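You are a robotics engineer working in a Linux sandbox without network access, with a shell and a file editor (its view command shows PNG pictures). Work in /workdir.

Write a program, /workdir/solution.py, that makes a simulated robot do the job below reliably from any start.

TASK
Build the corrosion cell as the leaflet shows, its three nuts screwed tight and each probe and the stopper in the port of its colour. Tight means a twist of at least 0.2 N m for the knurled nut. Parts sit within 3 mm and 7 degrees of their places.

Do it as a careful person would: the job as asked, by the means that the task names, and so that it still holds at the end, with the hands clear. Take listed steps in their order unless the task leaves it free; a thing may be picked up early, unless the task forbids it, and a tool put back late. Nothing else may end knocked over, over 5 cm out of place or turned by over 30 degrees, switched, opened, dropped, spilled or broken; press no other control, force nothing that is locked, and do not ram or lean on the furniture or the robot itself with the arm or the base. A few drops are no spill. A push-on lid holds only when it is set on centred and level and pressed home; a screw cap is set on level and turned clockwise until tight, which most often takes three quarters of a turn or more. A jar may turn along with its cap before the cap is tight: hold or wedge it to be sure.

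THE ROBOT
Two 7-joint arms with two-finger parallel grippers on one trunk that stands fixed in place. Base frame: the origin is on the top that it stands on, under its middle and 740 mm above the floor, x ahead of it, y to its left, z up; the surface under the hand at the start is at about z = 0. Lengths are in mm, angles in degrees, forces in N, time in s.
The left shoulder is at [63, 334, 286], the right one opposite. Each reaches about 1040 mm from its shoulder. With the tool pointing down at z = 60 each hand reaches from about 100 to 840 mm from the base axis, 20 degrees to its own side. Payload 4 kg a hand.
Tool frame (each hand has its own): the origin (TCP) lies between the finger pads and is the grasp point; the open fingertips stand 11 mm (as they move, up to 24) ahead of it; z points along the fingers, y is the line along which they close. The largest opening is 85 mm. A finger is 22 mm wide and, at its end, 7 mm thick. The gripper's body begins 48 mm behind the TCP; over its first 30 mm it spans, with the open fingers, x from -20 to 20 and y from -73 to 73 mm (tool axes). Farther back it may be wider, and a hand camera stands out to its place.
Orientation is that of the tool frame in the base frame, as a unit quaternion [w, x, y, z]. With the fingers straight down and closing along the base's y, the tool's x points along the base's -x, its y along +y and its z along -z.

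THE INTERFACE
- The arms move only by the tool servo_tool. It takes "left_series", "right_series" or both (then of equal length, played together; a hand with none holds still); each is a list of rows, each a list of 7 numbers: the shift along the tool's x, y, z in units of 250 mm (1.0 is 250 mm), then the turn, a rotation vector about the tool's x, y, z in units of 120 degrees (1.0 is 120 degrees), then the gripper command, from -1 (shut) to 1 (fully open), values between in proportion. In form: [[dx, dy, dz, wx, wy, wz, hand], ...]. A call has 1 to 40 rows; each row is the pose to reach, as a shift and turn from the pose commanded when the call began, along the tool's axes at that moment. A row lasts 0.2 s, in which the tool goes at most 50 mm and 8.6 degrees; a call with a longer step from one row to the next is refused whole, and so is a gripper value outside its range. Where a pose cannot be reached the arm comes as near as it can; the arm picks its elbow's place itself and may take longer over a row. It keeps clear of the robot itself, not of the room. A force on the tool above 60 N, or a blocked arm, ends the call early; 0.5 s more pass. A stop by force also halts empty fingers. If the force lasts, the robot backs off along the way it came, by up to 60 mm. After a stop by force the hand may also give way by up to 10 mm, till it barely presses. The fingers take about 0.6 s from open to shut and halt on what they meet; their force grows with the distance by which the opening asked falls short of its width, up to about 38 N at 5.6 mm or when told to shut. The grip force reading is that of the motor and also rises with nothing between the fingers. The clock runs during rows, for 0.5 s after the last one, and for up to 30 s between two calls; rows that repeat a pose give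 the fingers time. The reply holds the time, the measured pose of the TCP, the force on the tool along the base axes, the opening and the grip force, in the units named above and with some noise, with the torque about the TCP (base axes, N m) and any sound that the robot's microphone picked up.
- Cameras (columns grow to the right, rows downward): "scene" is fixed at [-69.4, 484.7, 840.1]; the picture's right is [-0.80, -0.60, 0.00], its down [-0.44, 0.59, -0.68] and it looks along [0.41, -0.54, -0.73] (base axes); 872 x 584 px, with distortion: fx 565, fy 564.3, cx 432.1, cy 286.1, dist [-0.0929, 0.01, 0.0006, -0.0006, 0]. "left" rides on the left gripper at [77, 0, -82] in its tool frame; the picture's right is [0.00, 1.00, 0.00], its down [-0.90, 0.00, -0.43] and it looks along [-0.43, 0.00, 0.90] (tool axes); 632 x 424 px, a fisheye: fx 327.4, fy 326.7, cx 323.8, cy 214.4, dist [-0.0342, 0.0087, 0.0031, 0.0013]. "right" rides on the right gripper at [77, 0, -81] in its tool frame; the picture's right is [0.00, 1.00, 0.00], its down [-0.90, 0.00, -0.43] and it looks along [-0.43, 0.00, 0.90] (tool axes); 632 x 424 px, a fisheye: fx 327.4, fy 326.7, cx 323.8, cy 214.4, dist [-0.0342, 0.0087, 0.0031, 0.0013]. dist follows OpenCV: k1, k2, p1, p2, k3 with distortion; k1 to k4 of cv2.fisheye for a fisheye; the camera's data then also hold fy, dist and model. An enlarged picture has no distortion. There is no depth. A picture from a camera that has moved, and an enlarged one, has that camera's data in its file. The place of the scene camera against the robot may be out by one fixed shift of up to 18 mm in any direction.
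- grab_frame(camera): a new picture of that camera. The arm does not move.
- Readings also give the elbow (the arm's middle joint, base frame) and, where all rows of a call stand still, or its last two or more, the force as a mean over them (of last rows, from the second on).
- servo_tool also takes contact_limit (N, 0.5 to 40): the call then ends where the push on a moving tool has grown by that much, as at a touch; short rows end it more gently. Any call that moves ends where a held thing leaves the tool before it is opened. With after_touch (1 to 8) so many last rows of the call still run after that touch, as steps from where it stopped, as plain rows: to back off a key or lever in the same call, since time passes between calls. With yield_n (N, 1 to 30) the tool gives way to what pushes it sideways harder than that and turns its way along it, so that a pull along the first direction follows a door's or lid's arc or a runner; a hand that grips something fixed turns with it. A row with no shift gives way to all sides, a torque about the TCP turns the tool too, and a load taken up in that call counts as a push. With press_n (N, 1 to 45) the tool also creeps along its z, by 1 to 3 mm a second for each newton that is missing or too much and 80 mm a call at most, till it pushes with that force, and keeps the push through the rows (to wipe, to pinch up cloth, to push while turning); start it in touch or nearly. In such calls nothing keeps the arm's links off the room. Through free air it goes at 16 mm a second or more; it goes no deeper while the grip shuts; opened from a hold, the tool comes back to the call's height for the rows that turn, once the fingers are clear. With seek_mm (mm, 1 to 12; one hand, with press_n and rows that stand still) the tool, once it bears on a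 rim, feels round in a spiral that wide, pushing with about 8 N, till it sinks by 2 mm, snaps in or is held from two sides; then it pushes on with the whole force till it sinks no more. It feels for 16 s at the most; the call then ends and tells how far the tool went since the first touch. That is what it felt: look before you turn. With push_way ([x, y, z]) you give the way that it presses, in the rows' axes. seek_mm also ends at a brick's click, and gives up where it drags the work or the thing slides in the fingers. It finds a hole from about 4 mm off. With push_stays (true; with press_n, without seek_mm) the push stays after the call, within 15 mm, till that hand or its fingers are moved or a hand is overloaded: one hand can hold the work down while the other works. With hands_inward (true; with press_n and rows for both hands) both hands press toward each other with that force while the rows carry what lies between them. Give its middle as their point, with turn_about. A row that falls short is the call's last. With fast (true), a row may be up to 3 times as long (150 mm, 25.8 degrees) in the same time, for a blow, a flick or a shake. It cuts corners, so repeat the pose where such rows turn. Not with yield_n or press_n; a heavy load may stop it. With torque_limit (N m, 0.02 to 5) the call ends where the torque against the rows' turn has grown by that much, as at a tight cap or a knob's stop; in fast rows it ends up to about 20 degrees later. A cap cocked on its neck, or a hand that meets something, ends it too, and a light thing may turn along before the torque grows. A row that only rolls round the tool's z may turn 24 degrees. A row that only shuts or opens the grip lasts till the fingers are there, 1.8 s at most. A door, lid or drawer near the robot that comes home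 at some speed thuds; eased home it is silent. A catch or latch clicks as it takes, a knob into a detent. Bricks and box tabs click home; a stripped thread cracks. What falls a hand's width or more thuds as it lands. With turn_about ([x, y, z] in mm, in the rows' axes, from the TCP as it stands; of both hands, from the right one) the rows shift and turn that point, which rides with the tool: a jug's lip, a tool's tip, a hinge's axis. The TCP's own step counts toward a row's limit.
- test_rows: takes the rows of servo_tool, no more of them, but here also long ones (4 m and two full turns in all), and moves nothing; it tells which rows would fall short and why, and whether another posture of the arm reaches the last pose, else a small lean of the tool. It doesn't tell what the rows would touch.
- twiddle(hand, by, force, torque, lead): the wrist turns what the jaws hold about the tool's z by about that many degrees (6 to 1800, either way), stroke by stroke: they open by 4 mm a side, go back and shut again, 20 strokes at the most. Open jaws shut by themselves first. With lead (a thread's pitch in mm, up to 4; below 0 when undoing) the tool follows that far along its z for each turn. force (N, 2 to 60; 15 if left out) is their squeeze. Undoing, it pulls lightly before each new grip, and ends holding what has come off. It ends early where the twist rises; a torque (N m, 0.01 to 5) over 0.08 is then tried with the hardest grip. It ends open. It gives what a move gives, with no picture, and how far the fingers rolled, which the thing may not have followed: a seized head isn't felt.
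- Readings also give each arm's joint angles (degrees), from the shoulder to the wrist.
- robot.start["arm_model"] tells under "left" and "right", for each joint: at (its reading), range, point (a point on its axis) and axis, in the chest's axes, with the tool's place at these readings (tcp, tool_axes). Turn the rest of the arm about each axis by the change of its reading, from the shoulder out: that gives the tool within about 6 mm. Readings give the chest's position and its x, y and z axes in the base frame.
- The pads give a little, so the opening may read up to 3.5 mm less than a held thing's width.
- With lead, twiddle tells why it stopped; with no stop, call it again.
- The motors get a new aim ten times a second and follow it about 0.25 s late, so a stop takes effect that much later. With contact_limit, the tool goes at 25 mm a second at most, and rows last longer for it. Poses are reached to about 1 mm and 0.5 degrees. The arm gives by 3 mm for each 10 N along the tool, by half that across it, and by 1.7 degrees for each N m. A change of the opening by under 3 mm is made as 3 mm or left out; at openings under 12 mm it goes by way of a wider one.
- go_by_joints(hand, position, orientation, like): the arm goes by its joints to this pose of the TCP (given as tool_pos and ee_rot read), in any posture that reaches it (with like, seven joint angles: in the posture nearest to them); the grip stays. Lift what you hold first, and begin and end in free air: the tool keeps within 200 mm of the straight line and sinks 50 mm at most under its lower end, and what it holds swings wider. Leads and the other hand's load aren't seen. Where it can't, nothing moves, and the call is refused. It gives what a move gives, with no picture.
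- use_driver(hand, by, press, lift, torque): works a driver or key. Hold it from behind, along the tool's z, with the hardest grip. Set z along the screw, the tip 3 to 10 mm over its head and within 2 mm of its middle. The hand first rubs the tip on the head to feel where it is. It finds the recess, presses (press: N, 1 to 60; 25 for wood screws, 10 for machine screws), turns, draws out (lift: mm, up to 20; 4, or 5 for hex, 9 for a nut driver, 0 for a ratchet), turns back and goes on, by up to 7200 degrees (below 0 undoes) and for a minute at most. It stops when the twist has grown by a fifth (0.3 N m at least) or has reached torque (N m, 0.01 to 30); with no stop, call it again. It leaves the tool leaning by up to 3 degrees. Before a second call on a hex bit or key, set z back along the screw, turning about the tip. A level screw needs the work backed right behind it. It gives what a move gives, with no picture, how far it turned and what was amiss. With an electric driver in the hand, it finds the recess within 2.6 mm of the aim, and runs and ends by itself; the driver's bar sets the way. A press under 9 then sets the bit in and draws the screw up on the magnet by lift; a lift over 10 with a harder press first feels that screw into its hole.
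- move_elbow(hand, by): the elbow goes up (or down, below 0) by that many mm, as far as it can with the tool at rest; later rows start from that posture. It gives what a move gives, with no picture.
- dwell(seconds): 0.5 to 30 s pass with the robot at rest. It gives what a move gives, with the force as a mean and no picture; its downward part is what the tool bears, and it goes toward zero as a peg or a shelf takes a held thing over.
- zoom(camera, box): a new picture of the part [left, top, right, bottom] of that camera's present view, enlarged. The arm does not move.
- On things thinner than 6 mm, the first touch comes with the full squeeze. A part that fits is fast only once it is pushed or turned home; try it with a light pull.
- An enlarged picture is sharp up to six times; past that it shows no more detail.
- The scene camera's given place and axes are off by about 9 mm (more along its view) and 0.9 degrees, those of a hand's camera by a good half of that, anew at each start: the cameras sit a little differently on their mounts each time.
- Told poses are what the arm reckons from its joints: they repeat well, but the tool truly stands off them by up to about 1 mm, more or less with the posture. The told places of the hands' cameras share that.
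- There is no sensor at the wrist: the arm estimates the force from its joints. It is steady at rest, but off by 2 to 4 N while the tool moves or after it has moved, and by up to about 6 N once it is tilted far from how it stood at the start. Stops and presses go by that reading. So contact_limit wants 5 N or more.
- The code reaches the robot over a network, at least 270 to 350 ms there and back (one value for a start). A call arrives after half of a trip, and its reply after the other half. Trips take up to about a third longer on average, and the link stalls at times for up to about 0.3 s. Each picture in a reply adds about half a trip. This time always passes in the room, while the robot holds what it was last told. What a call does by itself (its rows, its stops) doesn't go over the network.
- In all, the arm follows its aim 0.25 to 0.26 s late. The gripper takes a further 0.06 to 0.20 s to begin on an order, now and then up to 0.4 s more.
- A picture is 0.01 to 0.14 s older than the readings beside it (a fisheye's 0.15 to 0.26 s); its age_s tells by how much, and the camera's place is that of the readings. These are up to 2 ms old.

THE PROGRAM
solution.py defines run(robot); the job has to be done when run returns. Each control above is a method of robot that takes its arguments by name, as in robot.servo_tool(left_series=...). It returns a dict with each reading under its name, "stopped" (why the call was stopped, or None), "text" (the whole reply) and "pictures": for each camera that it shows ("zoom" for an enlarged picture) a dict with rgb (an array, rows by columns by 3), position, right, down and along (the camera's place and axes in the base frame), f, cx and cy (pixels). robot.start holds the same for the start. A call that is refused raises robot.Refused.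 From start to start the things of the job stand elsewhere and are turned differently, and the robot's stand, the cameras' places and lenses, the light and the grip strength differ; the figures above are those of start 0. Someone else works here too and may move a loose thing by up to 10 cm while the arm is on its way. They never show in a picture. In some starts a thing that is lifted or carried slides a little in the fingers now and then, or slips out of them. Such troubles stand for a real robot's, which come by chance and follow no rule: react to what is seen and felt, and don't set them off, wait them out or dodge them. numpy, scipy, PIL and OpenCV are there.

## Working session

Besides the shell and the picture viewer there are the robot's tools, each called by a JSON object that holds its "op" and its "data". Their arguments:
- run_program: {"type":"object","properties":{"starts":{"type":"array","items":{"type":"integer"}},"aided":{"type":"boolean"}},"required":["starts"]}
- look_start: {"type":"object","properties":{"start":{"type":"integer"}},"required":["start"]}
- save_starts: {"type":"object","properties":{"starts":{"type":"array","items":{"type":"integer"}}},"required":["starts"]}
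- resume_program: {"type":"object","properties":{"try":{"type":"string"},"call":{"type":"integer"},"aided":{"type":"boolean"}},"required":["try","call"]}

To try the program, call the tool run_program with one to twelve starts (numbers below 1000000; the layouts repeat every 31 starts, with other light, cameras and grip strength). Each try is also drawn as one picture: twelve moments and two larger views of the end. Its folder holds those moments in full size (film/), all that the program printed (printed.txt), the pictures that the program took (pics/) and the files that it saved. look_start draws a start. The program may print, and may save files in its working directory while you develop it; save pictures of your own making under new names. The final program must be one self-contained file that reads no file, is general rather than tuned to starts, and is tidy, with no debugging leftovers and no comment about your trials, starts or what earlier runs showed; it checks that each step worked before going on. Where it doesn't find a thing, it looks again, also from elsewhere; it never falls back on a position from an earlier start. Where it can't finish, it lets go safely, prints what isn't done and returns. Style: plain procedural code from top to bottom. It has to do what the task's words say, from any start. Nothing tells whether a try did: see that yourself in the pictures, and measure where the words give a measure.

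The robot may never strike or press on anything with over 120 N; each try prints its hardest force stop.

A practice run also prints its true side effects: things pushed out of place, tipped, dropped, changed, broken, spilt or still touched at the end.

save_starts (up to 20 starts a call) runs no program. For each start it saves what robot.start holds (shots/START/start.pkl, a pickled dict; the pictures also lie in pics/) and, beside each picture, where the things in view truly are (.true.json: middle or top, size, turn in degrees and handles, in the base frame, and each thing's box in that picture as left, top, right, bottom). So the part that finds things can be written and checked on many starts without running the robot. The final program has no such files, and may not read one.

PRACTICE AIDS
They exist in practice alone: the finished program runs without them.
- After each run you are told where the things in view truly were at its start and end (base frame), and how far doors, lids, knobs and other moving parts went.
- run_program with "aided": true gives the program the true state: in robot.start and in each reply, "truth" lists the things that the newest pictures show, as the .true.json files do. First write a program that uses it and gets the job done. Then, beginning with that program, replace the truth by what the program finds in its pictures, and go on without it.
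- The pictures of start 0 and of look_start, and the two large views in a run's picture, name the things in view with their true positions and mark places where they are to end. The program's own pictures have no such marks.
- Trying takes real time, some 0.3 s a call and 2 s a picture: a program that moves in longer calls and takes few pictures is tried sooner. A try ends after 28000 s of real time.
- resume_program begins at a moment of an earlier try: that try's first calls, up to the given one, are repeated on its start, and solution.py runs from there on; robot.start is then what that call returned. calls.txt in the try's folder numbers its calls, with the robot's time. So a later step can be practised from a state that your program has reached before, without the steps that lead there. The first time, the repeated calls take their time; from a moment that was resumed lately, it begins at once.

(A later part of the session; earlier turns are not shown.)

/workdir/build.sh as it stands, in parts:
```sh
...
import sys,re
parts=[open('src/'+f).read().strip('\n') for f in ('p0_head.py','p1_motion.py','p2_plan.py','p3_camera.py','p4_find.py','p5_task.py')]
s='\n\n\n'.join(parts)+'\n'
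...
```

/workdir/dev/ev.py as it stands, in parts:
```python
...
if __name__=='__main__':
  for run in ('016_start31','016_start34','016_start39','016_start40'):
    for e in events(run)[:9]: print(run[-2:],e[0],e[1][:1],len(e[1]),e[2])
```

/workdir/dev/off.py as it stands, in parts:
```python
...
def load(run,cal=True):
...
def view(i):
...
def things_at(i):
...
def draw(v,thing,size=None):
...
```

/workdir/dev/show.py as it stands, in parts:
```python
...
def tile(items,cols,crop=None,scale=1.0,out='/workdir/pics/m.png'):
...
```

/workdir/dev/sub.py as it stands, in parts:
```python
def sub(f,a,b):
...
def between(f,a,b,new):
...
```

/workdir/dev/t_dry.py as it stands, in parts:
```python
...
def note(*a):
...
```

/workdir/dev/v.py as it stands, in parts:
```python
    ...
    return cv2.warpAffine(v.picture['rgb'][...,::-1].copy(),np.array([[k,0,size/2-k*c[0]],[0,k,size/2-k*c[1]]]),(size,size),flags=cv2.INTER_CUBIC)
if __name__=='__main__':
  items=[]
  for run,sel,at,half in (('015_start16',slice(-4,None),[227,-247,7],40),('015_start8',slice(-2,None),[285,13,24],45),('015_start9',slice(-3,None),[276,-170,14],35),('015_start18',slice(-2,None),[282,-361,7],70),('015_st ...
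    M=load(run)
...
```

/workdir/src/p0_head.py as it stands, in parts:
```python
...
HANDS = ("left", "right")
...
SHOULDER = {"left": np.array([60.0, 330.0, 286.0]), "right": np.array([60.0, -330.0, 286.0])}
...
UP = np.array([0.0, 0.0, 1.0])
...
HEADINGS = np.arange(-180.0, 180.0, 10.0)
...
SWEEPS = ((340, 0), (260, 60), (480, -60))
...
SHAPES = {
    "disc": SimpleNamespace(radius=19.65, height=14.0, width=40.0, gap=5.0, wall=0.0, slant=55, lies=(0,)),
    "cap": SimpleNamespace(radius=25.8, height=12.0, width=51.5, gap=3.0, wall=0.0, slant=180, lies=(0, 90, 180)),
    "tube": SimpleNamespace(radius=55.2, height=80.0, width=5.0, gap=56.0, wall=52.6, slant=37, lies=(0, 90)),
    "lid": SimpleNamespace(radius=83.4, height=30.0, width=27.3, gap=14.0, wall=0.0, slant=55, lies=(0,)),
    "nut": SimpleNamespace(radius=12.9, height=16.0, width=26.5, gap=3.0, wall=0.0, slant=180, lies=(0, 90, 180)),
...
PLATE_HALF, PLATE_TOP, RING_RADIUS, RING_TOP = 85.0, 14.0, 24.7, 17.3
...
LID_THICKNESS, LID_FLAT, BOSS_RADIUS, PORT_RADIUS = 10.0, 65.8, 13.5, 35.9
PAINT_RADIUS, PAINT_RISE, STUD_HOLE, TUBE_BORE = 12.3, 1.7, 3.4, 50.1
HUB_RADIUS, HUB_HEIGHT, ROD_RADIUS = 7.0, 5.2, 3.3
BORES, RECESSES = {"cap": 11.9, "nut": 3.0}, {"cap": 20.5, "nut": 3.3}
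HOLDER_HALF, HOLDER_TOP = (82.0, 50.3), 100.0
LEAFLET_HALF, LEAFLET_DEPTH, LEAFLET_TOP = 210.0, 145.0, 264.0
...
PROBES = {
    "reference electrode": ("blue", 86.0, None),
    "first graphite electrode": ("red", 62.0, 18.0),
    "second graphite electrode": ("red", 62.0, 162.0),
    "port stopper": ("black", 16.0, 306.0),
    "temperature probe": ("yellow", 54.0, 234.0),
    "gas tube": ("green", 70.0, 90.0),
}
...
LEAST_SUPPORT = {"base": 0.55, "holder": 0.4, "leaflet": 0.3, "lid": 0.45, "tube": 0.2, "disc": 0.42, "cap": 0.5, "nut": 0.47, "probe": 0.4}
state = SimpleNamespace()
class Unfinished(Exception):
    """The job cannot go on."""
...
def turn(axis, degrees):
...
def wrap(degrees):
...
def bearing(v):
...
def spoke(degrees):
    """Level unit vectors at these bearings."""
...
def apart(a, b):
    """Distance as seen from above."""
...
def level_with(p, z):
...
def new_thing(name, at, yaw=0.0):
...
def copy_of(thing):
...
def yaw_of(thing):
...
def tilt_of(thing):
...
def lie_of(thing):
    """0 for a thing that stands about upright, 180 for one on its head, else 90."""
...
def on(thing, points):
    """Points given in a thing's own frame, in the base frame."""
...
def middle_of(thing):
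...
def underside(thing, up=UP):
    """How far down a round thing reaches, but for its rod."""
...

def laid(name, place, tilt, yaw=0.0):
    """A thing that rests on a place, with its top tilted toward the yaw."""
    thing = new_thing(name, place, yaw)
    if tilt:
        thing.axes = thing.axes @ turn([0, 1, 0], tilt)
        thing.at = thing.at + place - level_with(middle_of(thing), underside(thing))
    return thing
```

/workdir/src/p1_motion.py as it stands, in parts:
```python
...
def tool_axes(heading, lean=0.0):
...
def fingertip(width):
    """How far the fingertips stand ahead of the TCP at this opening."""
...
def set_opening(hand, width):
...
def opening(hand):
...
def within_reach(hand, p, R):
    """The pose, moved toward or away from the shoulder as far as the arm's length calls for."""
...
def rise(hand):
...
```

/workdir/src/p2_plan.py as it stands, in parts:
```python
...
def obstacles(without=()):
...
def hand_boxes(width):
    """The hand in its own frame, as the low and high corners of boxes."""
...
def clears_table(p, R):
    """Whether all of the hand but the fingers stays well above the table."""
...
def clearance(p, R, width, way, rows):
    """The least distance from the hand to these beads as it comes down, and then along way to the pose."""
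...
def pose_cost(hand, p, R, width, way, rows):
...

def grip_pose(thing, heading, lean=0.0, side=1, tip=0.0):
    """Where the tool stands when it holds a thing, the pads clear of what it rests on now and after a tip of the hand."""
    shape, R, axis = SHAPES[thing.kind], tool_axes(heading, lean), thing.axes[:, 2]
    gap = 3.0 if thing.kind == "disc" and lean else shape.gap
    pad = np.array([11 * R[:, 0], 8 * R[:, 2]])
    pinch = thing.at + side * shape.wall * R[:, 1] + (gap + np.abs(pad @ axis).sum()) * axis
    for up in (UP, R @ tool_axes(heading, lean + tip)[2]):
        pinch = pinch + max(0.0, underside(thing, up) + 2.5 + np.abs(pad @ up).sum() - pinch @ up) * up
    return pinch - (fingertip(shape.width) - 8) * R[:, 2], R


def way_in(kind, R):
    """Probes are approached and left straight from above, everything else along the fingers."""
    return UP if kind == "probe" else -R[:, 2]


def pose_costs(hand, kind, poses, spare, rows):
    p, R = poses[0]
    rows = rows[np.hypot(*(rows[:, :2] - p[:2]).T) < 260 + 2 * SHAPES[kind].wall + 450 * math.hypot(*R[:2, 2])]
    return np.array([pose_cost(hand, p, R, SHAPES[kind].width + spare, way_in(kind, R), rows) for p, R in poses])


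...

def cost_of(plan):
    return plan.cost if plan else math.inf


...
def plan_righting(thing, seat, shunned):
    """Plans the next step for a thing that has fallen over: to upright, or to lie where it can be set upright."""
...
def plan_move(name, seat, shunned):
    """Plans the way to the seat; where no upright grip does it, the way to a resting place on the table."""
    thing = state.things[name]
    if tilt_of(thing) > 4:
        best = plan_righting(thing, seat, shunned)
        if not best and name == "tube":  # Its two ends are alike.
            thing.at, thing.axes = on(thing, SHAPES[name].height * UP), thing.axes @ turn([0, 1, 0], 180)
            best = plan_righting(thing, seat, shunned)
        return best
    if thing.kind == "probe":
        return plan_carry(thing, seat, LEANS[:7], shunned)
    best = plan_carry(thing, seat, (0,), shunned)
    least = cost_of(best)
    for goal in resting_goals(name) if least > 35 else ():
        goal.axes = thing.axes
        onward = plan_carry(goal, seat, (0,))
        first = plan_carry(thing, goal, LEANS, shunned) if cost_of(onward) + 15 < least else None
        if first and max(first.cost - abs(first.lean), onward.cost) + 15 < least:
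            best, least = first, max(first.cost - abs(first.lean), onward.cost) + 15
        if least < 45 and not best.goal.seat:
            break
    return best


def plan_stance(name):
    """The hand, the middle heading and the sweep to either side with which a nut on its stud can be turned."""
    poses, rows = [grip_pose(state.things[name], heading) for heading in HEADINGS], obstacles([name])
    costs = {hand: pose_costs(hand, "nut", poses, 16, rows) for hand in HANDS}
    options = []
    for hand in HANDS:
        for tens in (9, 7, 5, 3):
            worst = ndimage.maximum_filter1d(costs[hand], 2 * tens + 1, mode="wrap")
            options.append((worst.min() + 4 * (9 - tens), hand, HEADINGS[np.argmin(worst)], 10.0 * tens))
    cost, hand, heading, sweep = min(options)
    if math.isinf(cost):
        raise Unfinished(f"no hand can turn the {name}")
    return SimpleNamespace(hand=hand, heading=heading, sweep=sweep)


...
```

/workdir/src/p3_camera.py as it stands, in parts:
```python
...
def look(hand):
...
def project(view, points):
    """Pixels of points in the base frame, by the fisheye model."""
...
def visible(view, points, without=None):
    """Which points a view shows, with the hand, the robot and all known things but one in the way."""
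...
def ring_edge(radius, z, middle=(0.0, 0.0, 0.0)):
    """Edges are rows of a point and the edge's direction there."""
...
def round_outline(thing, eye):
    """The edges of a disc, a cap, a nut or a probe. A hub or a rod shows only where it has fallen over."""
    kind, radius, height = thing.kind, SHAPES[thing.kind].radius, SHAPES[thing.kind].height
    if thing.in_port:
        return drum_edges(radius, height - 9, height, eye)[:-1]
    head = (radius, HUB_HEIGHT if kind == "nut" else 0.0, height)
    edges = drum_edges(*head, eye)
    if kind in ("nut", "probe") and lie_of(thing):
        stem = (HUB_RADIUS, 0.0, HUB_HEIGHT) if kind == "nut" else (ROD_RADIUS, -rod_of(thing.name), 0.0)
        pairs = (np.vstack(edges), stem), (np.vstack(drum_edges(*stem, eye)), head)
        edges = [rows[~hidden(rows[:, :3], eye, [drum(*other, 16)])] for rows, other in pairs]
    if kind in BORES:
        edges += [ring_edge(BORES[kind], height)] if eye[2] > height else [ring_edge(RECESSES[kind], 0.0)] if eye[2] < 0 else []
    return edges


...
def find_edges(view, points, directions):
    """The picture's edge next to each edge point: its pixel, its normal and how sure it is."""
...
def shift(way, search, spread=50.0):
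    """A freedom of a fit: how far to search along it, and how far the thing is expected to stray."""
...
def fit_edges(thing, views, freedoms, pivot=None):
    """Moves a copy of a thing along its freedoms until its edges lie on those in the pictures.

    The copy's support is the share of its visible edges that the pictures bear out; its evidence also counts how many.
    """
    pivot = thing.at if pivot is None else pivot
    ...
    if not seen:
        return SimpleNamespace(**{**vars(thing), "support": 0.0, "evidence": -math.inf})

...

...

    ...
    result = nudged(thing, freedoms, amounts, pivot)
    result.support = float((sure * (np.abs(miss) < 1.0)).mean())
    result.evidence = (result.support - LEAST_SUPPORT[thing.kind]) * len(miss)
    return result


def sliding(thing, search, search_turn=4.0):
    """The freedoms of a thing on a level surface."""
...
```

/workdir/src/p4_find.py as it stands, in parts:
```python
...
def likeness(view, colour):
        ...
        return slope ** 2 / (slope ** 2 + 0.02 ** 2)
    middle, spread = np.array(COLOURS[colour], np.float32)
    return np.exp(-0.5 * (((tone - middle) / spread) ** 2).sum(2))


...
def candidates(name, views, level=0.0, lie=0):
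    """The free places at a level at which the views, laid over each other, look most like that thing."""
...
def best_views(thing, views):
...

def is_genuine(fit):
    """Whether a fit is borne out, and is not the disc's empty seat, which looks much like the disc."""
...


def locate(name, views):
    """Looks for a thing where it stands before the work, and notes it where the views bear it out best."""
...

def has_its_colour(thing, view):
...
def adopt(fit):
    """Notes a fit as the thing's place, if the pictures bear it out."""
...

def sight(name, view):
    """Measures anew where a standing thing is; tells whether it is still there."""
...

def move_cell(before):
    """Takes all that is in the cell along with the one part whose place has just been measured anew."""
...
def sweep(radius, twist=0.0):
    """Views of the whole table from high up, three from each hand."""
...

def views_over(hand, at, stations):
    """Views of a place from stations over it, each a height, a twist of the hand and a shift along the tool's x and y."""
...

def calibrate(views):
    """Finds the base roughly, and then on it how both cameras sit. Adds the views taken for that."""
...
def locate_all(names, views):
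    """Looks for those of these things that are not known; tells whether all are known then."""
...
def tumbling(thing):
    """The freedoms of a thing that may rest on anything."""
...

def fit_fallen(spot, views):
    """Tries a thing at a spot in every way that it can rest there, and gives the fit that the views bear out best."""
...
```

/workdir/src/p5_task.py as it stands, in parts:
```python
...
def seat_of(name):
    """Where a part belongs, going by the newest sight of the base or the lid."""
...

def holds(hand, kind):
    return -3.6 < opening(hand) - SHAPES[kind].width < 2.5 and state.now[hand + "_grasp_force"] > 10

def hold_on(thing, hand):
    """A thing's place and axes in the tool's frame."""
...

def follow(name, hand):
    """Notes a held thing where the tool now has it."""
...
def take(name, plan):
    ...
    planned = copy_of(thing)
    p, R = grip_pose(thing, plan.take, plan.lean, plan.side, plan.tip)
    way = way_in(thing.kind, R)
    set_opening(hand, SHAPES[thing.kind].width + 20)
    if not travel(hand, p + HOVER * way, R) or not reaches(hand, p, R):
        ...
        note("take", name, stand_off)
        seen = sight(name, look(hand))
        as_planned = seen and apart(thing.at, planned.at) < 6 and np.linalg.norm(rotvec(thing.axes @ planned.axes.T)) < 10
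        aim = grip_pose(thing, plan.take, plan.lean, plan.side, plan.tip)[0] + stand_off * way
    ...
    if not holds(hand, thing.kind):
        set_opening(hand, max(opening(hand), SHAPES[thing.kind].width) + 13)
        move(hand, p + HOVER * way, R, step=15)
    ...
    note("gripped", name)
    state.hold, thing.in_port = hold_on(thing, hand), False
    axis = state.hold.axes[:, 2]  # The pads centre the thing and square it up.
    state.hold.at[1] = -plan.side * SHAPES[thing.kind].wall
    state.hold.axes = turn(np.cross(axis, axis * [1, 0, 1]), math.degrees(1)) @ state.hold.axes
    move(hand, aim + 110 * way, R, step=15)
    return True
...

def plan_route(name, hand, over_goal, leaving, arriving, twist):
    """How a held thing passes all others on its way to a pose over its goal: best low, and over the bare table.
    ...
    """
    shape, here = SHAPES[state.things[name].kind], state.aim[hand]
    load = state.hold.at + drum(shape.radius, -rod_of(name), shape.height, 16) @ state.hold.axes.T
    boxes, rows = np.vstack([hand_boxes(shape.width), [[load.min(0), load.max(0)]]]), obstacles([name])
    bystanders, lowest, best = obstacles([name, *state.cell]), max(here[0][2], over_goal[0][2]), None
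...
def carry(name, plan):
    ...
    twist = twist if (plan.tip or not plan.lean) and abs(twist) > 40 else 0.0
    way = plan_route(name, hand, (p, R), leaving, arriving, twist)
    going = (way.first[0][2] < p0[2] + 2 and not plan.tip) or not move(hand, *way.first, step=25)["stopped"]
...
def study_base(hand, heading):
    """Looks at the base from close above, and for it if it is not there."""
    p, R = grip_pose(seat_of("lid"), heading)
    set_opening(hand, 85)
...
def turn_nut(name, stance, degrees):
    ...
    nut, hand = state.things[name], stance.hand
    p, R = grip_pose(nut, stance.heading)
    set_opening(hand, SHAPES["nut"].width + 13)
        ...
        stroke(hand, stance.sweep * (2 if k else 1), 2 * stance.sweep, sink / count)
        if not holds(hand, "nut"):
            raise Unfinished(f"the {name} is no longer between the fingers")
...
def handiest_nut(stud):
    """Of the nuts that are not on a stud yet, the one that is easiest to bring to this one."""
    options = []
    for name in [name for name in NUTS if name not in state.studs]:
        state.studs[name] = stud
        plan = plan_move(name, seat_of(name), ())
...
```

View /workdir/pics/m.png

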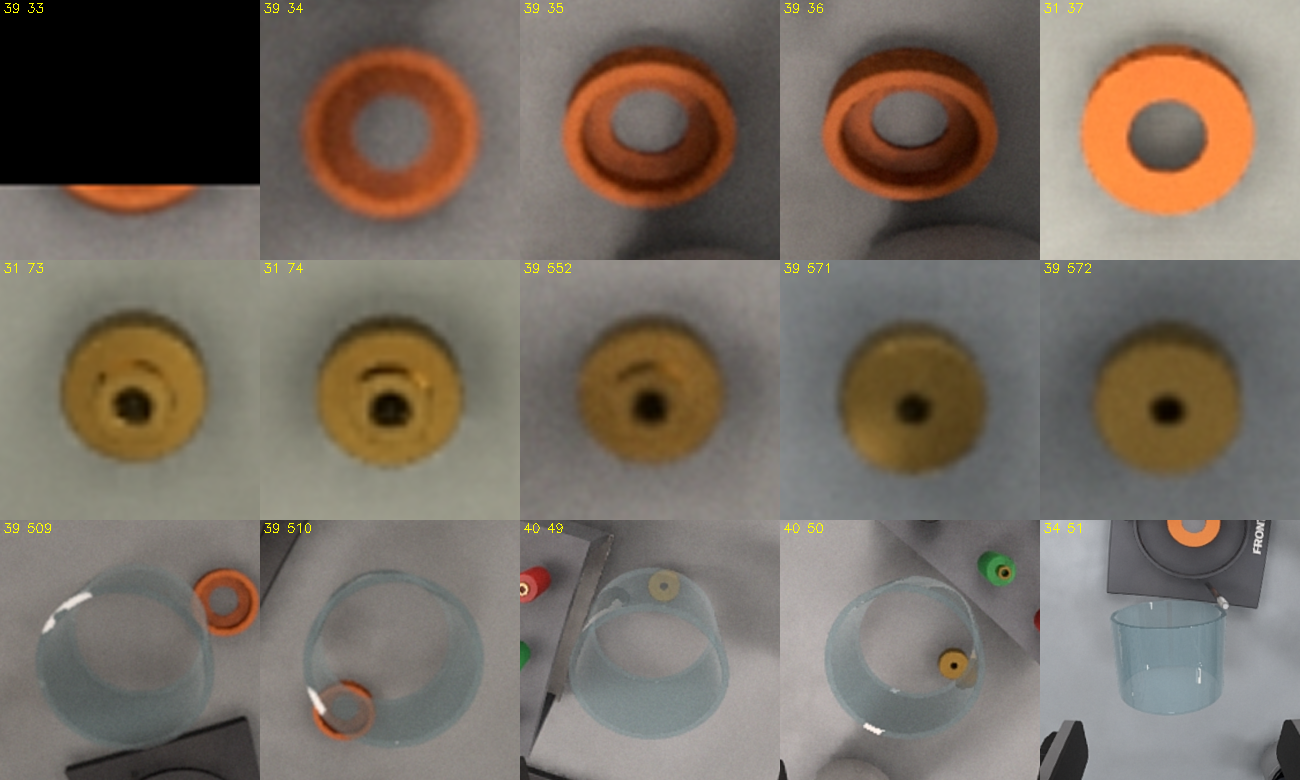

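```bash
cd /workdir && for r in runs/011_* runs/013_* runs/014_* runs/015_* runs/016_*; do [ -f $r/log.txt ] && awk -v r=${r##*/} '/^## [0-9]+ [0-9]+ (gripped|take|lifted|over|enter|carry|pick)/{n=$5" "$6} /left the tool/{printf "%s:%s; ", r, n}' $r/log.txt; done | sed 's/_start/_/g; s/ [0-9.]*;/;/g'; echo; cat > /tmp/cap.py <<'EOF'
import sys; sys.path.insert(0,'/workdir/dev')
from v import *
M=load('016_start39'); state.things={}
vs=[view(i) for i in (35,36)]
c=np.array([145.3,-277.3,0])
def sc(r,z):
    out=[]
    for v in vs:
        e=ring_edge(r,z,c); f,a,s=find_edges(v,e[:,:3],e[:,3:]); m=((f-project(v,e[:,:3]))*a).sum(1); out.append((s*np.exp(-m**2/0.5)).mean())
    return np.mean(out)
for z in (0,1,2,3,4,11,12,13):
    rs=np.arange(10,28,0.25); s=[sc(r,z) for r in rs]; print(z,[(float(rs[i]),round(s[i],2)) for i in range(1,len(rs)-1) if s[i]>0.35 and s[i]>=max(s[i-1],s[i+1])])
M=load('016_start31'); vs=[view(i) for i in (73,74,75,76,77)]; c=np.array([385.9,191.17,0])
for z in (0,10,10.8,11.5,15,16,17):
    rs=np.arange(2,15,0.2); s=[sc(r,z) for r in rs]; print('nut',z,[(round(float(rs[i]),1),round(s[i],2)) for i in range(1,len(rs)-1) if s[i]>0.25 and s[i]>=max(s[i-1],s[i+1])])
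EOF
python3 /tmp/cap.py | sed 's/np.float64//g; s/np.float32//g'
```

```text
011_10:disc; 011_10:disc; 011_11:disc; 011_18:lid; 011_6:cap; 011_7:tube; 011_7:lid; 013_0:disc -14.61; 013_10:tube; 013_5:disc; 013_5:disc; 013_5:disc -14.62; 013_5:disc -14.62; 013_5:tube; 014_0:disc; 014_0:cap; 014_0:first graphite; 014_1:cap; 014_1:lid; 014_1:first nut; 014_1:third nut; 014_14:cap; 014_14:first nut; 014_3:disc; 014_3:tube; 014_3:third nut; 014_6:disc; 014_6:tube; 014_7:lid; 014_7:second nut; 015_18:first nut; 
0 [(12.25, (0.41)), (25.75, (0.38))]
1 [(11.5, (0.63)), (26.25, (0.36))]
2 [(11.5, (0.56))]
3 [(12.0, (0.51))]
4 [(20.75, (0.36))]
11 [(21.0, (0.6)), (26.0, (0.38)), (26.75, (0.38))]
12 [(21.25, (0.47)), (26.0, (0.73))]
13 [(25.5, (0.39))]
nut 0 [(3.4, (0.31)), (9.6, (0.27)), (13.0, (0.34))]
nut 10 [(5.0, (0.34)), (7.0, (0.28)), (13.0, (0.41))]
nut 10.8 [(5.0, (0.4)), (7.0, (0.28)), (13.2, (0.54))]
nut 11.5 [(5.0, (0.4)), (7.4, (0.31)), (13.2, (0.59))]
nut 15 [(3.4, (0.48)), (6.2, (0.35)), (8.4, (0.34)), (12.0, (0.29))]
nut 16 [(3.4, (0.63)), (6.4, (0.37)), (8.6, (0.27)), (11.4, (0.25))]
nut 17 [(3.4, (0.62)), (6.8, (0.33))]
```

```bash
cd /workdir && cat > /tmp/e6.py <<'EOF'
import sys; sys.path.insert(0,'/workdir/dev')
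from sub import *
# ---- geometry
sub('p0_head.py','''HUB_RADIUS, HUB_HEIGHT, ROD_RADIUS = 7.0, 5.2, 3.3
BORES, RECESSES = {"cap": 11.9, "nut": 3.0}, {"cap": 20.5, "nut": 3.3}
''','''HUB_RADIUS, HUB_HEIGHT, ROD_RADIUS = 6.5, 5.0, 3.3
BORES = {"cap": 11.9, "nut": 3.0}
RECESSES = {"cap": ((21.1, 0.0), (11.9, 10.0)), "nut": ((3.4, 0.0),)}  # The rings seen from below: radius and height.
''')
between('p0_head.py','def laid(',None,'''def laid(name, place, tilt, toward=0.0, yaw=None):
    """A thing that rests on a place, with its top tilted toward a bearing."""
    thing = new_thing(name, place, toward if yaw is None else yaw)
    if tilt:
        thing.axes = turn(spoke(toward + 90), tilt) @ thing.axes
        thing.at = thing.at + place - level_with(middle_of(thing), underside(thing))
    return thing


def upended(thing):
    other = copy_of(thing)
    other.at, other.axes = on(thing, SHAPES[thing.kind].height * UP), thing.axes @ turn([0, 1, 0], 180)
    return other
''')
sub('p3_camera.py','''    if kind in BORES:
        edges += [ring_edge(BORES[kind], height)] if eye[2] > height else [ring_edge(RECESSES[kind], 0.0)] if eye[2] < 0 else []
''','''    if kind in BORES and eye[2] > height:
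        edges += [ring_edge(BORES[kind], height)]
    if kind in BORES and eye[2] < -0.7 * math.hypot(eye[0], eye[1]):
        edges += [ring_edge(*ring) for ring in RECESSES[kind]]
''')
sub('p3_camera.py','''bear out; its evidence also counts how many.''','''bear out; its count tells how many are visible.''')
sub('p3_camera.py','''"evidence": -math.inf''','''"count": 0''')
sub('p3_camera.py','''    result.support = float((sure * (np.abs(miss) < 1.0)).mean())
    result.evidence = (result.support - LEAST_SUPPORT[thing.kind]) * len(miss)
''','''    result.support, result.count = float((sure * (np.abs(miss) < 1.0)).mean()), len(miss)
''')
# ---- planning
between('p2_plan.py','def grip_pose','def way_in','''def new_grip(kind, lean=0.0, tip=0.0, side=1, endwise=False):
    """A way to hold a thing. tip: the change of lean on the way; side: of the tube's axis; endwise: by its two ends."""
    return SimpleNamespace(lean=lean, tip=tip, side=side, endwise=endwise, width=SHAPES[kind].height if endwise else SHAPES[kind].width)


def grip_pose(thing, heading, grip):
    """Where the tool stands when it holds a thing, the pads clear of what it rests on now and after the tip."""
    shape, R, axis = SHAPES[thing.kind], tool_axes(heading, grip.lean), thing.axes[:, 2]
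    gap = 3.0 if thing.kind == "disc" and grip.lean else shape.gap
    pad = np.array([11 * R[:, 0], 8 * R[:, 2]])
    if grip.endwise:
        pinch = middle_of(thing) - (shape.radius - 12) * R[:, 2]
    else:
        pinch = thing.at + grip.side * shape.wall * R[:, 1] + (gap + np.abs(pad @ axis).sum()) * axis
    for up in (UP, R @ tool_axes(heading, grip.lean + grip.tip)[2]):
        pinch = pinch + max(0.0, underside(thing, up) + 2.5 + np.abs(pad @ up).sum() - pinch @ up) * up
    return pinch - (fingertip(grip.width) - 8) * R[:, 2], R


''')
between('p2_plan.py','def pose_costs','def cost_of','''def pose_costs(hand, kind, poses, width, rows):
    p, R = poses[0]
    rows = rows[np.hypot(*(rows[:, :2] - p[:2]).T) < 260 + 2 * SHAPES[kind].wall + 450 * math.hypot(*R[:2, 2])]
    return np.array([pose_cost(hand, p, R, min(width, 85), way_in(kind, R), rows) for p, R in poses])


def facings(thing):
    """The headings at which the pads can close across a thing, each set with the thing's tilt toward them."""
    if lie_of(thing) != 90:
        return [(HEADINGS, lie_of(thing))]
    azimuth, tilt = np.array([bearing(thing.axes[:, 2])]), tilt_of(thing)
    return [(azimuth, tilt), (azimuth + 180, -tilt)]


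def grips(thing, goal, leans):
    """The ways to take a thing and have it lie as at goal, the plainest first: cost, grip, first and last headings."""
    kind, shape, options = thing.kind, SHAPES[thing.kind], []
    for (firsts, before), (lasts, after), lean in itertools.product(facings(thing), facings(goal), leans):
        tip = wrap(after - before)
        cost = max(abs(lean), abs(lean + tip)) + max(0, tip) / 3 * (kind == "probe")
        if abs(tip) < 120 and abs(wrap(lean - before)) <= shape.slant:
            options += [(cost, new_grip(kind, lean, tip, side), firsts, lasts) for side in ((1, -1) if shape.wall else (1,))]
        if lie_of(thing) == lie_of(goal) == 90 and abs(tip) < 20 and kind != "probe":
            options += [(abs(lean) + 20, new_grip(kind, lean, endwise=True), firsts + 90, lasts + 90)]
    return sorted(options, key=lambda option: option[0])


def plan_carry(thing, goal, leans, shunned=()):
    """The cheapest way for one hand to take a thing and set it down at goal, or None."""
    rows, keyed = obstacles([thing.name]), goal.seat and thing.kind == "lid"
    best = None
    for askew, grip, firsts, lasts in grips(thing, goal, leans):
        if cost_of(best) < askew + 12:
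            break
        lasts = lasts + (wrap(yaw_of(goal) - yaw_of(thing)) if keyed else 0.0)
        p, R = grip_pose(thing, firsts[0], grip)
        hold, last = (thing.at - p) @ R, tool_axes(lasts[0], grip.lean + grip.tip)
        if not (clears_table(p, R) and clears_table(goal.at - last @ hold, last)):
            continue
        taking = [grip_pose(thing, heading, grip) for heading in firsts]
        for hand in HANDS:
            take = pose_costs(hand, thing.kind, taking, grip.width + 20, rows)
            for earlier in shunned:
                if (earlier.hand, earlier.lean) == (hand, grip.lean):
                    take[np.abs(wrap(firsts - earlier.take)) < 25] += 15
            if np.isinf(take).all():
                continue
            leaving = [(goal.at - R @ hold, R) for R in [tool_axes(heading, grip.lean + grip.tip) for heading in lasts]]
            leave = pose_costs(hand, thing.kind, leaving, grip.width + 12, rows)
            i = np.argmin(take + leave if keyed else take)
            j = i if keyed else np.argmin(leave)
            if askew + take[i] + leave[j] < cost_of(best):
                best = SimpleNamespace(**vars(grip), hand=hand, take=firsts[i], leave=lasts[j], goal=goal, cost=askew + take[i] + leave[j])
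    return best


''')
sub('p2_plan.py','''            thing.at, thing.axes = on(thing, SHAPES[name].height * UP), thing.axes @ turn([0, 1, 0], 180)
            best = plan_righting(thing, seat, shunned)
        return best
''','''XX''')
between('p2_plan.py','''    if tilt_of(thing) > 4:''','''    if thing.kind == "probe":
        return plan_carry''','''    if name == "tube" and lie_of(thing) == 90:  # Its two ends are alike.
        plans = [(plan_righting(end, seat, shunned), end) for end in (thing, upended(thing))]
        best, state.things[name] = min(plans, key=lambda pair: cost_of(pair[0]) + 100 * bool(pair[0] and lie_of(pair[0].goal)))
        return best
    if tilt_of(thing) > 4:
        return plan_righting(thing, seat, shunned)
''')
between('p2_plan.py','''    poses, rows = [grip_pose(state.things[name], heading)''','''    options = []
    for hand in HANDS:
        for tens''','''    grip = new_grip("nut")
    poses, rows = [grip_pose(state.things[name], heading, grip) for heading in HEADINGS], obstacles([name])
    costs = {hand: pose_costs(hand, "nut", poses, grip.width + 16, rows) for hand in HANDS}
''')
sub('p2_plan.py','SimpleNamespace(hand=hand, heading=heading, sweep=sweep)','SimpleNamespace(**vars(grip), hand=hand, heading=heading, sweep=sweep)')
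# ---- task
s=open('/workdir/src/p5_task.py').read()
import re
s=s.replace('''def holds(hand, kind):
    return -3.6 < opening(hand) - SHAPES[kind].width < 2.5 and state.now[hand + "_grasp_force"] > 10''','''def holds(plan):
    return -3.6 < opening(plan.hand) - plan.width < 2.5 and state.now[plan.hand + "_grasp_force"] > 10''')
s=s.replace('holds(hand, "nut")','holds(stance)')
s=re.sub(r'holds\((plan\.)?hand, (thing\.kind|kind|state\.things\[name\]\.kind)\)','holds(plan)',s)
s=s.replace('grip_pose(thing, plan.take, plan.lean, plan.side, plan.tip)','grip_pose(thing, plan.take, plan)')
s=s.replace('SHAPES[thing.kind].width + 20','plan.width + 20').replace('max(opening(hand), SHAPES[thing.kind].width)','max(opening(hand), plan.width)')
s=s.replace('grip_pose(nut, stance.heading)','grip_pose(nut, stance.heading, stance)').replace('grip_pose(seat_of("lid"), heading)','grip_pose(seat_of("lid"), heading, new_grip("lid"))')
s=s.replace('''    state.hold, thing.in_port = hold_on(thing, hand), False
    axis = state.hold.axes[:, 2]  # The pads centre the thing and square it up.
    state.hold.at[1] = -plan.side * SHAPES[thing.kind].wall
    state.hold.axes = turn(np.cross(axis, axis * [1, 0, 1]), math.degrees(1)) @ state.hold.axes
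''','''    state.hold, thing.in_port = hold_on(thing, hand), False
    if not plan.endwise:
        square_up(state.hold, thing.kind, plan)
''')
s=s.replace('''def follow(name, hand):''','''def square_up(hold, kind, grip):
    """Corrects a hold for the pads having centred the thing and set its axis along their faces."""
    axis, pinch = hold.axes[:, 2], (fingertip(grip.width) - 8) * UP
    R = turn(np.cross(axis, axis * [1, 0, 1]), math.degrees(1))
    hold.at, hold.axes = pinch + R @ (hold.at - pinch), R @ hold.axes
    hold.at[1] = -grip.side * SHAPES[kind].wall


def follow(name, hand):''')
s=s.replace('def plan_route(name, hand, over_goal,','def plan_route(name, plan, over_goal,').replace('''    shape, here = SHAPES[state.things[name].kind], state.aim[hand]
''','''    hand, shape, here = plan.hand, SHAPES[state.things[name].kind], state.aim[plan.hand]
''').replace('hand_boxes(shape.width)','hand_boxes(plan.width)').replace('plan_route(name, hand, (p, R)','plan_route(name, plan, (p, R)')
s=s.replace('''        seen = sight(name, look(hand))
''','''        seen = sight(name, look(hand), either_way_up=True)
''')
open('/workdir/src/p5_task.py','w').write(s)
# ---- finding
between('p4_find.py','def is_genuine','def locate(','')
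between('p4_find.py','def sight(name, view)','def move_cell','''def sight(name, view, either_way_up=False):
    """Measures anew where a resting thing is; tells whether it is still there."""
    thing = state.things[name]
    freedoms = sliding(thing, 8, 2) + [shift(UP, 0, 1.0)] * (thing.kind in ("base", "lid"))
    fit = fit_edges(thing, [view], freedoms)
    if either_way_up and thing.kind in RECESSES and lie_of(thing) != 90:
        other = fit_edges(upended(thing), [view], freedoms)
        fit = other if other.support > fit.support + 0.1 else fit
    return (thing.kind != "probe" or has_its_colour(fit, view)) and adopt(fit)


''')
between('p4_find.py','def views_over','def calibrate','''def views_over(hand, at, stations, most=math.inf):
    """Views of a place from stations over it, each a height, a twist of the hand and a shift along the tool's x and y."""
    views, rows = [], obstacles()
    for z, twist, x, y in stations:
        R = tool_axes(bearing(at - SHOULDER[hand]) + twist)
        p, R = within_reach(hand, level_with(at + R @ [x, y, 0], z), R)
        if len(views) < most and clearance(p, R, 85, UP, rows) > 15 and (swing if views and z > 214 else travel)(hand, p, R):
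            note("cal", hand, z, twist)
            views.append(look(hand))
    return views


''')
between('p4_find.py','def fit_fallen',None,'''def guesses(spot):
    """The ways in which a thing can rest at a spot: flat, lying, or with one side up on something."""
    lies = SHAPES[spot.kind].lies
    flat = [laid(spot.name, spot.at, lie, yaw=yaw_of(spot)) for lie in lies if lie != 90]
    lying = [laid(spot.name, spot.at, 90, toward) for toward in range(0, 360, 15) if 90 in lies]
    propped = [laid(spot.name, spot.at, abs(lie - 10), toward, yaw_of(spot)) for lie in lies if lie != 90 for toward in range(0, 360, 45)]
    return flat + lying + propped


def fit_fallen(guessed, views):
    """Of these ways for a thing to rest, the one that the views bear out best. A flat one is the likelier."""

    def evidence(fit):
        return (fit.support + 0.08 * (fit.axes[2, 2] ** 2 > 0.99999) - LEAST_SUPPORT[fit.kind]) * fit.count

    views, level = best_views(guessed[0], views), underside(guessed[0])
    fits = sorted([fit_edges(guess, views, sliding(guess, 10, 8), middle_of(guess)) for guess in guessed], key=evidence)[::-1]
    loose = [fit_edges(fit, views, tumbling(fit), middle_of(fit)) for fit in fits[:4] if len(fits) > 1]
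    best = max(fits + [fit for fit in loose if underside(fit) > level - 1.5], key=evidence)
    note("candidate", best.name, guessed[0].at, "best", middle_of(best), tilt_of(best), best.support, best.count)
    return best


def close_views(thing):
    """Views of a thing from close by and from three sides."""
    shape, at, views = SHAPES[thing.kind], middle_of(thing), []
    height = max(170, at[2] + 100 + shape.radius)
    for hand in sorted(HANDS, key=lambda hand: abs(apart(at, SHOULDER[hand]) - 420)):
        if len(views) < 3:
            set_opening(hand, 85)
            views += views_over(hand, at, [(height, twist, x, 0) for x in (20, 90) for twist in (0, 110, -110, 55, -55)], 3 - len(views))
    return views


def is_genuine(fit, views):
    """Whether a fit has its thing's colour, and is not some known thing. The disc's empty seat looks much like the disc."""
    middle = middle_of(fit)
    if fit.name == "disc" and apart(middle, state.things["base"].at) < 12 and middle[2] < PLATE_TOP + 5:
        return False
    others = [thing for thing in state.things.values() if thing.kind in ("nut", "probe")]
    return all(np.linalg.norm(middle - middle_of(other)) > 15 for other in others) and has_its_colour(fit, best_views(fit, views)[0])


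def search(lost, views, tried):
    """Looks for a thing where it was and on all that it can have fallen on; then at the likeliest new spots from close by."""
    levels = [0.0, PLATE_TOP, HOLDER_TOP] + [lid.at[2] + LID_THICKNESS for lid in state.things.values() if lid.kind == "lid"]
    spots = [spot for level in levels for lie in SHAPES[lost.kind].lies[:2] for spot in candidates(lost.name, views, level, lie)]
    options = [(0.6, [lost])]
    for spot in sorted(spots, key=lambda spot: -spot.score):
        if len(options) < 7 and all(np.linalg.norm(spot.at - guessed[0].at) > 8 for _, guessed in options[1:]):
            options.append((spot.score, guesses(spot)))
    rough = [(fit_fallen(guessed, views), score, guessed) for score, guessed in options if tuple(guessed[0].at) not in tried]
    for fit, _, guessed in sorted(rough, key=lambda option: -option[1] * option[0].support ** 2)[:2]:
        views += close_views(fit)
        fit = fit_fallen(guessed, views)
        tried[tuple(guessed[0].at)] = fit.support * is_genuine(fit, views), fit
        if tried[tuple(guessed[0].at)][0] > LEAST_SUPPORT[fit.kind] + 0.15:
            break
    return max(tried.values(), key=lambda pair: pair[0])


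def find_again(name, hand):
    """Looks for a thing that may not be where it was: first from over that place, then all over the table."""
    note("find_again", name)
    rise(hand)
    set_opening(hand, 85)
    lost, moved, tried, support = state.things.pop(name), [], {}, 0.0
    views = views_over(hand, lost.at, [(330, twist, x, y) for twist, x, y in ((0, -60, 0), (70, -30, 90), (-70, -30, -90))])
    if name == "base":
        moved = [name]
    elif name in PROBES and views and apart(lost.at, state.things["holder"].at) < HOLDER_HALF[0] and not sight("holder", views[0]):
        moved = ["holder"] + [other for other in PROBES if other not in (name, *state.cell)]
        state.things = {other: thing for other, thing in state.things.items() if other not in moved}
    for more in (None, *SWEEPS):
        views += sweep(*more) if more else []
        if locate_all(moved, views):
            if name in moved:
                return
            support, fit = search(lost, views, tried)
            if support > LEAST_SUPPORT[lost.kind] + 0.15:
                break
    if support <= LEAST_SUPPORT[lost.kind]:
        raise Unfinished(f"the {name} is nowhere to be seen")
    state.things[name] = fit
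    note("found", name, fit.at, fit.axes[:, 2], fit.support)
''')
EOF
python3 /tmp/e6.py && ./build.sh dev && python3 dev/lint.py; grep -n "XX" src/*; cat > dev/t_fallen.py <<'EOF'
# offline: fit_fallen on logged find_again events; the truth gives the rough spot
import sys; sys.path.insert(0,'/workdir/dev')
from v import *
from ev import events
def true_of(name,ids,near):
    th=new_thing(name,near); key={'probe':name.replace('first ','').replace('second ','')}.get(th.kind,th.kind)
    c=[t for i in ids for t in state.M[i]['truth'] or [] if t['name'].endswith(key) and (th.kind=='probe' or t['name']!='gas tube')]
    return min(c,key=lambda t:apart(t['centre'],near)) if c else None
CASES=[('016_start31','cap',range(33,39),(210,84,0)),('016_start31','tube',range(48,54),(140,-86,0)),('016_start31','first nut',range(70,76),(386,192,0)),('016_start31','second nut',range(104,110),(354,82,0)),
('016_start34','tube',range(48,54),(264,-110,0)),('016_start39','cap',range(33,37),(145,-278,0)),('016_start39','cap',range(33,35),(145,-278,0)),('016_start39','tube',range(506,512),(297,171,0)),('016_start39','first nut',range(549,553),(570,146,0)),
('016_start39','second nut',range(642,648),(225,167,0)),('016_start39','reference electrode',range(670,676),(310,241,0)),('016_start40','tube',range(46,51),(245,-272,0)),
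('014_start6','tube',range(56,59),(168,232,0)),('015_start8','disc',range(38,43),(285,13,14)),('015_start9','first nut',range(50,56),(276,-170,0)),('015_start16','disc',range(35,41),(227,-247,0))]
if __name__=='__main__':
  items=[]
  for run,name,ids,at in CASES:
    if len(sys.argv)>1 and not re.search(sys.argv[1],run+name): continue
    load(run); state.things=things_at(ids[0]); state.things.pop(name,None); vs=[view(i) for i in ids]; t0=time.time()
    fit=fit_fallen(guesses(new_thing(name,np.array(at)+[3,-3,0])),vs); t=true_of(name,ids,at)
    print(run,name,middle_of(fit).round(1),'tilt %.1f sup %.2f n %d'%(tilt_of(fit),fit.support,fit.count),is_genuine(fit,vs),'| true',t and (t['centre'],t['tilt']),'%.1fs'%(time.time()-t0))
    items.append((draw(best_views(fit,vs)[0],fit,220),run[-2:]+name[:6]))
  tile(items,6)
EOF
python3 dev/t_fallen.py
```

```text
1788 solution.py
unused local p0 in rows_to
unused local R0 in rows_to
unused local without in obstacles
unused local way in clearance
unused local hand in pose_costs
unused local width in pose_costs
unused local cost in grips
unused local start in to_upright
unused local shunned in to_upright
unused local poses in plan_stance
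unused local rows in plan_stance
unused local margin in hand_solids
unused local without in known_solids
unused local count in loop_edge
unused local low in flank_edges
unused local high in flank_edges
unused local moved in pixels_at
unused local trial in slopes_at
unused local across in slopes_at
unused local function in gather
unused local extra in gather
unused local moved in gather
unused local z in band
unused local score in candidates
unused local thing in best_views
unused local R in survey
unused local level in fit_fallen
unused local height in close_views
unused local loose in stroke
unused local p in resists
unused local R in resists
unused local key in ask
unused globals []
016_start31 cap [209.6  83.2   6. ] tilt 0.0 sup 0.95 n 456 True | true ([210.0, 84.0, 6.0], 0) 1.8s
016_start31 tube [140.3 -85.9  40. ] tilt 0.0 sup 0.55 n 1164 True | true ([140.0, -86.0, 40.0], 0) 3.1s
016_start31 first nut [385.9 191.2   8. ] tilt 180.0 sup 0.81 n 334 True | true ([386.0, 192.0, 8.0], 180) 1.3s
016_start31 second nut [354.3  81.6   8. ] tilt 180.0 sup 0.82 n 336 True | true None 1.2s
016_start34 tube [ 264.5 -109.5   54.8] tilt 90.0 sup 0.45 n 1161 True | true ([264.0, -110.0, 55.0], 90) 2.8s
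016_start39 cap [ 145.5 -277.5    6. ] tilt 180.0 sup 0.87 n 614 True | true ([145.0, -278.0, 6.0], 180) 2.1s
016_start39 cap [ 145.2 -277.3    9.4] tilt 176.6 sup 0.94 n 214 True | true ([145.0, -278.0, 6.0], 180) 0.8s
016_start39 tube [299.2 172.4  40. ] tilt 0.0 sup 0.19 n 1083 True | true ([297.0, 171.0, 46.0], 7) 3.5s
016_start39 first nut [570.1 145.5   8. ] tilt 180.0 sup 0.68 n 286 True | true None 1.3s
016_start39 second nut [225.3 166.6   8. ] tilt 180.0 sup 0.77 n 334 True | true None 1.3s
016_start39 reference electrode [310.3 241.4   9.8] tilt 87.4 sup 0.81 n 269 True | true None 1.4s
016_start40 tube [ 244.5 -271.8   48. ] tilt 8.8 sup 0.56 n 1136 True | true ([245.0, -272.0, 48.0], 9) 3.6s
014_start6 tube [167.4 232.9  54.2] tilt 90.0 sup 0.44 n 1164 True | true ([168.0, 232.0, 55.0], 90) 3.2s
015_start8 disc [285.6  13.1  24.7] tilt 9.4 sup 0.89 n 270 True | true ([285.0, 13.0, 24.0], 10) 0.4s
015_start9 first nut [ 275.7 -171.2   14.7] tilt 91.6 sup 0.30 n 228 True | true ([276.0, -170.0, 14.0], 90) 1.5s
015_start16 disc [ 226.4 -246.4    7. ] tilt 0.0 sup 0.31 n 279 True | true ([227.0, -247.0, 7.0], 180) 0.4s
```

```bash
cd /workdir && sed -i "s/range(50,56)/range(53,56)/; s/range(35,41)/range(38,41)/" dev/t_fallen.py && python3 dev/t_fallen.py "015_start9|015_start16|39tube|014" && cp pics/m.png pics/m1.png && python3 - <<'EOF'
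import sys; sys.path.insert(0,'/workdir/dev')
from t_fallen import *
load('016_start39'); ids=range(506,512); state.things=things_at(506); state.things.pop('tube',None); vs=[view(i) for i in ids]
gs=guesses(new_thing('tube',np.array([300,168,0.]))); bv=best_views(gs[0],vs); print([vs.index(v) if 0 else [k for k,u in enumerate(vs) if u is v] for v in bv])
for g in gs[:1]+gs[25:]:
    f=fit_edges(g,bv,sliding(g,10,8),middle_of(g)); l=fit_edges(f,bv,tumbling(f),middle_of(f))
    print(round(bearing(g.axes[:,2])),middle_of(f).round(1),'%.2f'%f.support,'->',middle_of(l).round(1),'%.1f %.0f %.2f under %.1f'%(tilt_of(l),bearing(l.axes[:,2]),l.support,underside(l)))
EOF
```

```text
016_start39 tube [299.2 172.4  40. ] tilt 0.0 sup 0.19 n 1083 True | true ([297.0, 171.0, 46.0], 7) 3.7s
014_start6 tube [167.4 232.9  54.2] tilt 90.0 sup 0.44 n 1164 True | true ([168.0, 232.0, 55.0], 90) 3.1s
015_start9 first nut [ 276.6 -168.8   17.5] tilt 93.3 sup 0.69 n 277 True | true ([276.0, -170.0, 14.0], 90) 1.4s
015_start16 disc [ 226.8 -246.3    7. ] tilt 0.0 sup 0.70 n 243 True | true ([227.0, -247.0, 7.0], 180) 0.3s
[[4], [3], [2]]
0 [299.2 172.4  40. ] 0.19 -> [298.2 171.9  45.6] 8.6 -161 0.29 under -2.2
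0 [290.  171.9  49. ] 0.14 -> [290.2 171.6  53.2] 3.6 -33 0.18 under 9.7
45 [296.4 168.   49. ] 0.17 -> [296.2 168.4  44.2] 5.4 145 0.24 under -0.8
90 [292.1 163.   49. ] 0.16 -> [292.6 163.3  47.1] 9.2 94 0.18 under -1.2
135 [297.  166.4  49. ] 0.21 -> [297.1 167.2  49.9] 8.5 146 0.24 under 2.2
180 [299.3 170.3  49. ] 0.27 -> [299.  170.5  47.2] 9.9 -178 0.28 under -1.7
-135 [297.5 175.1  49. ] 0.19 -> [297.2 174.2  50. ] 8.3 -140 0.23 under 2.5
-90 [292.6 172.9  49. ] 0.20 -> [292.7 172.7  49.9] 3.6 -93 0.22 under 6.5
-45 [296.3 170.5  49. ] 0.18 -> [296.  170.9  45.5] 3.3 -164 0.31 under 2.3
```

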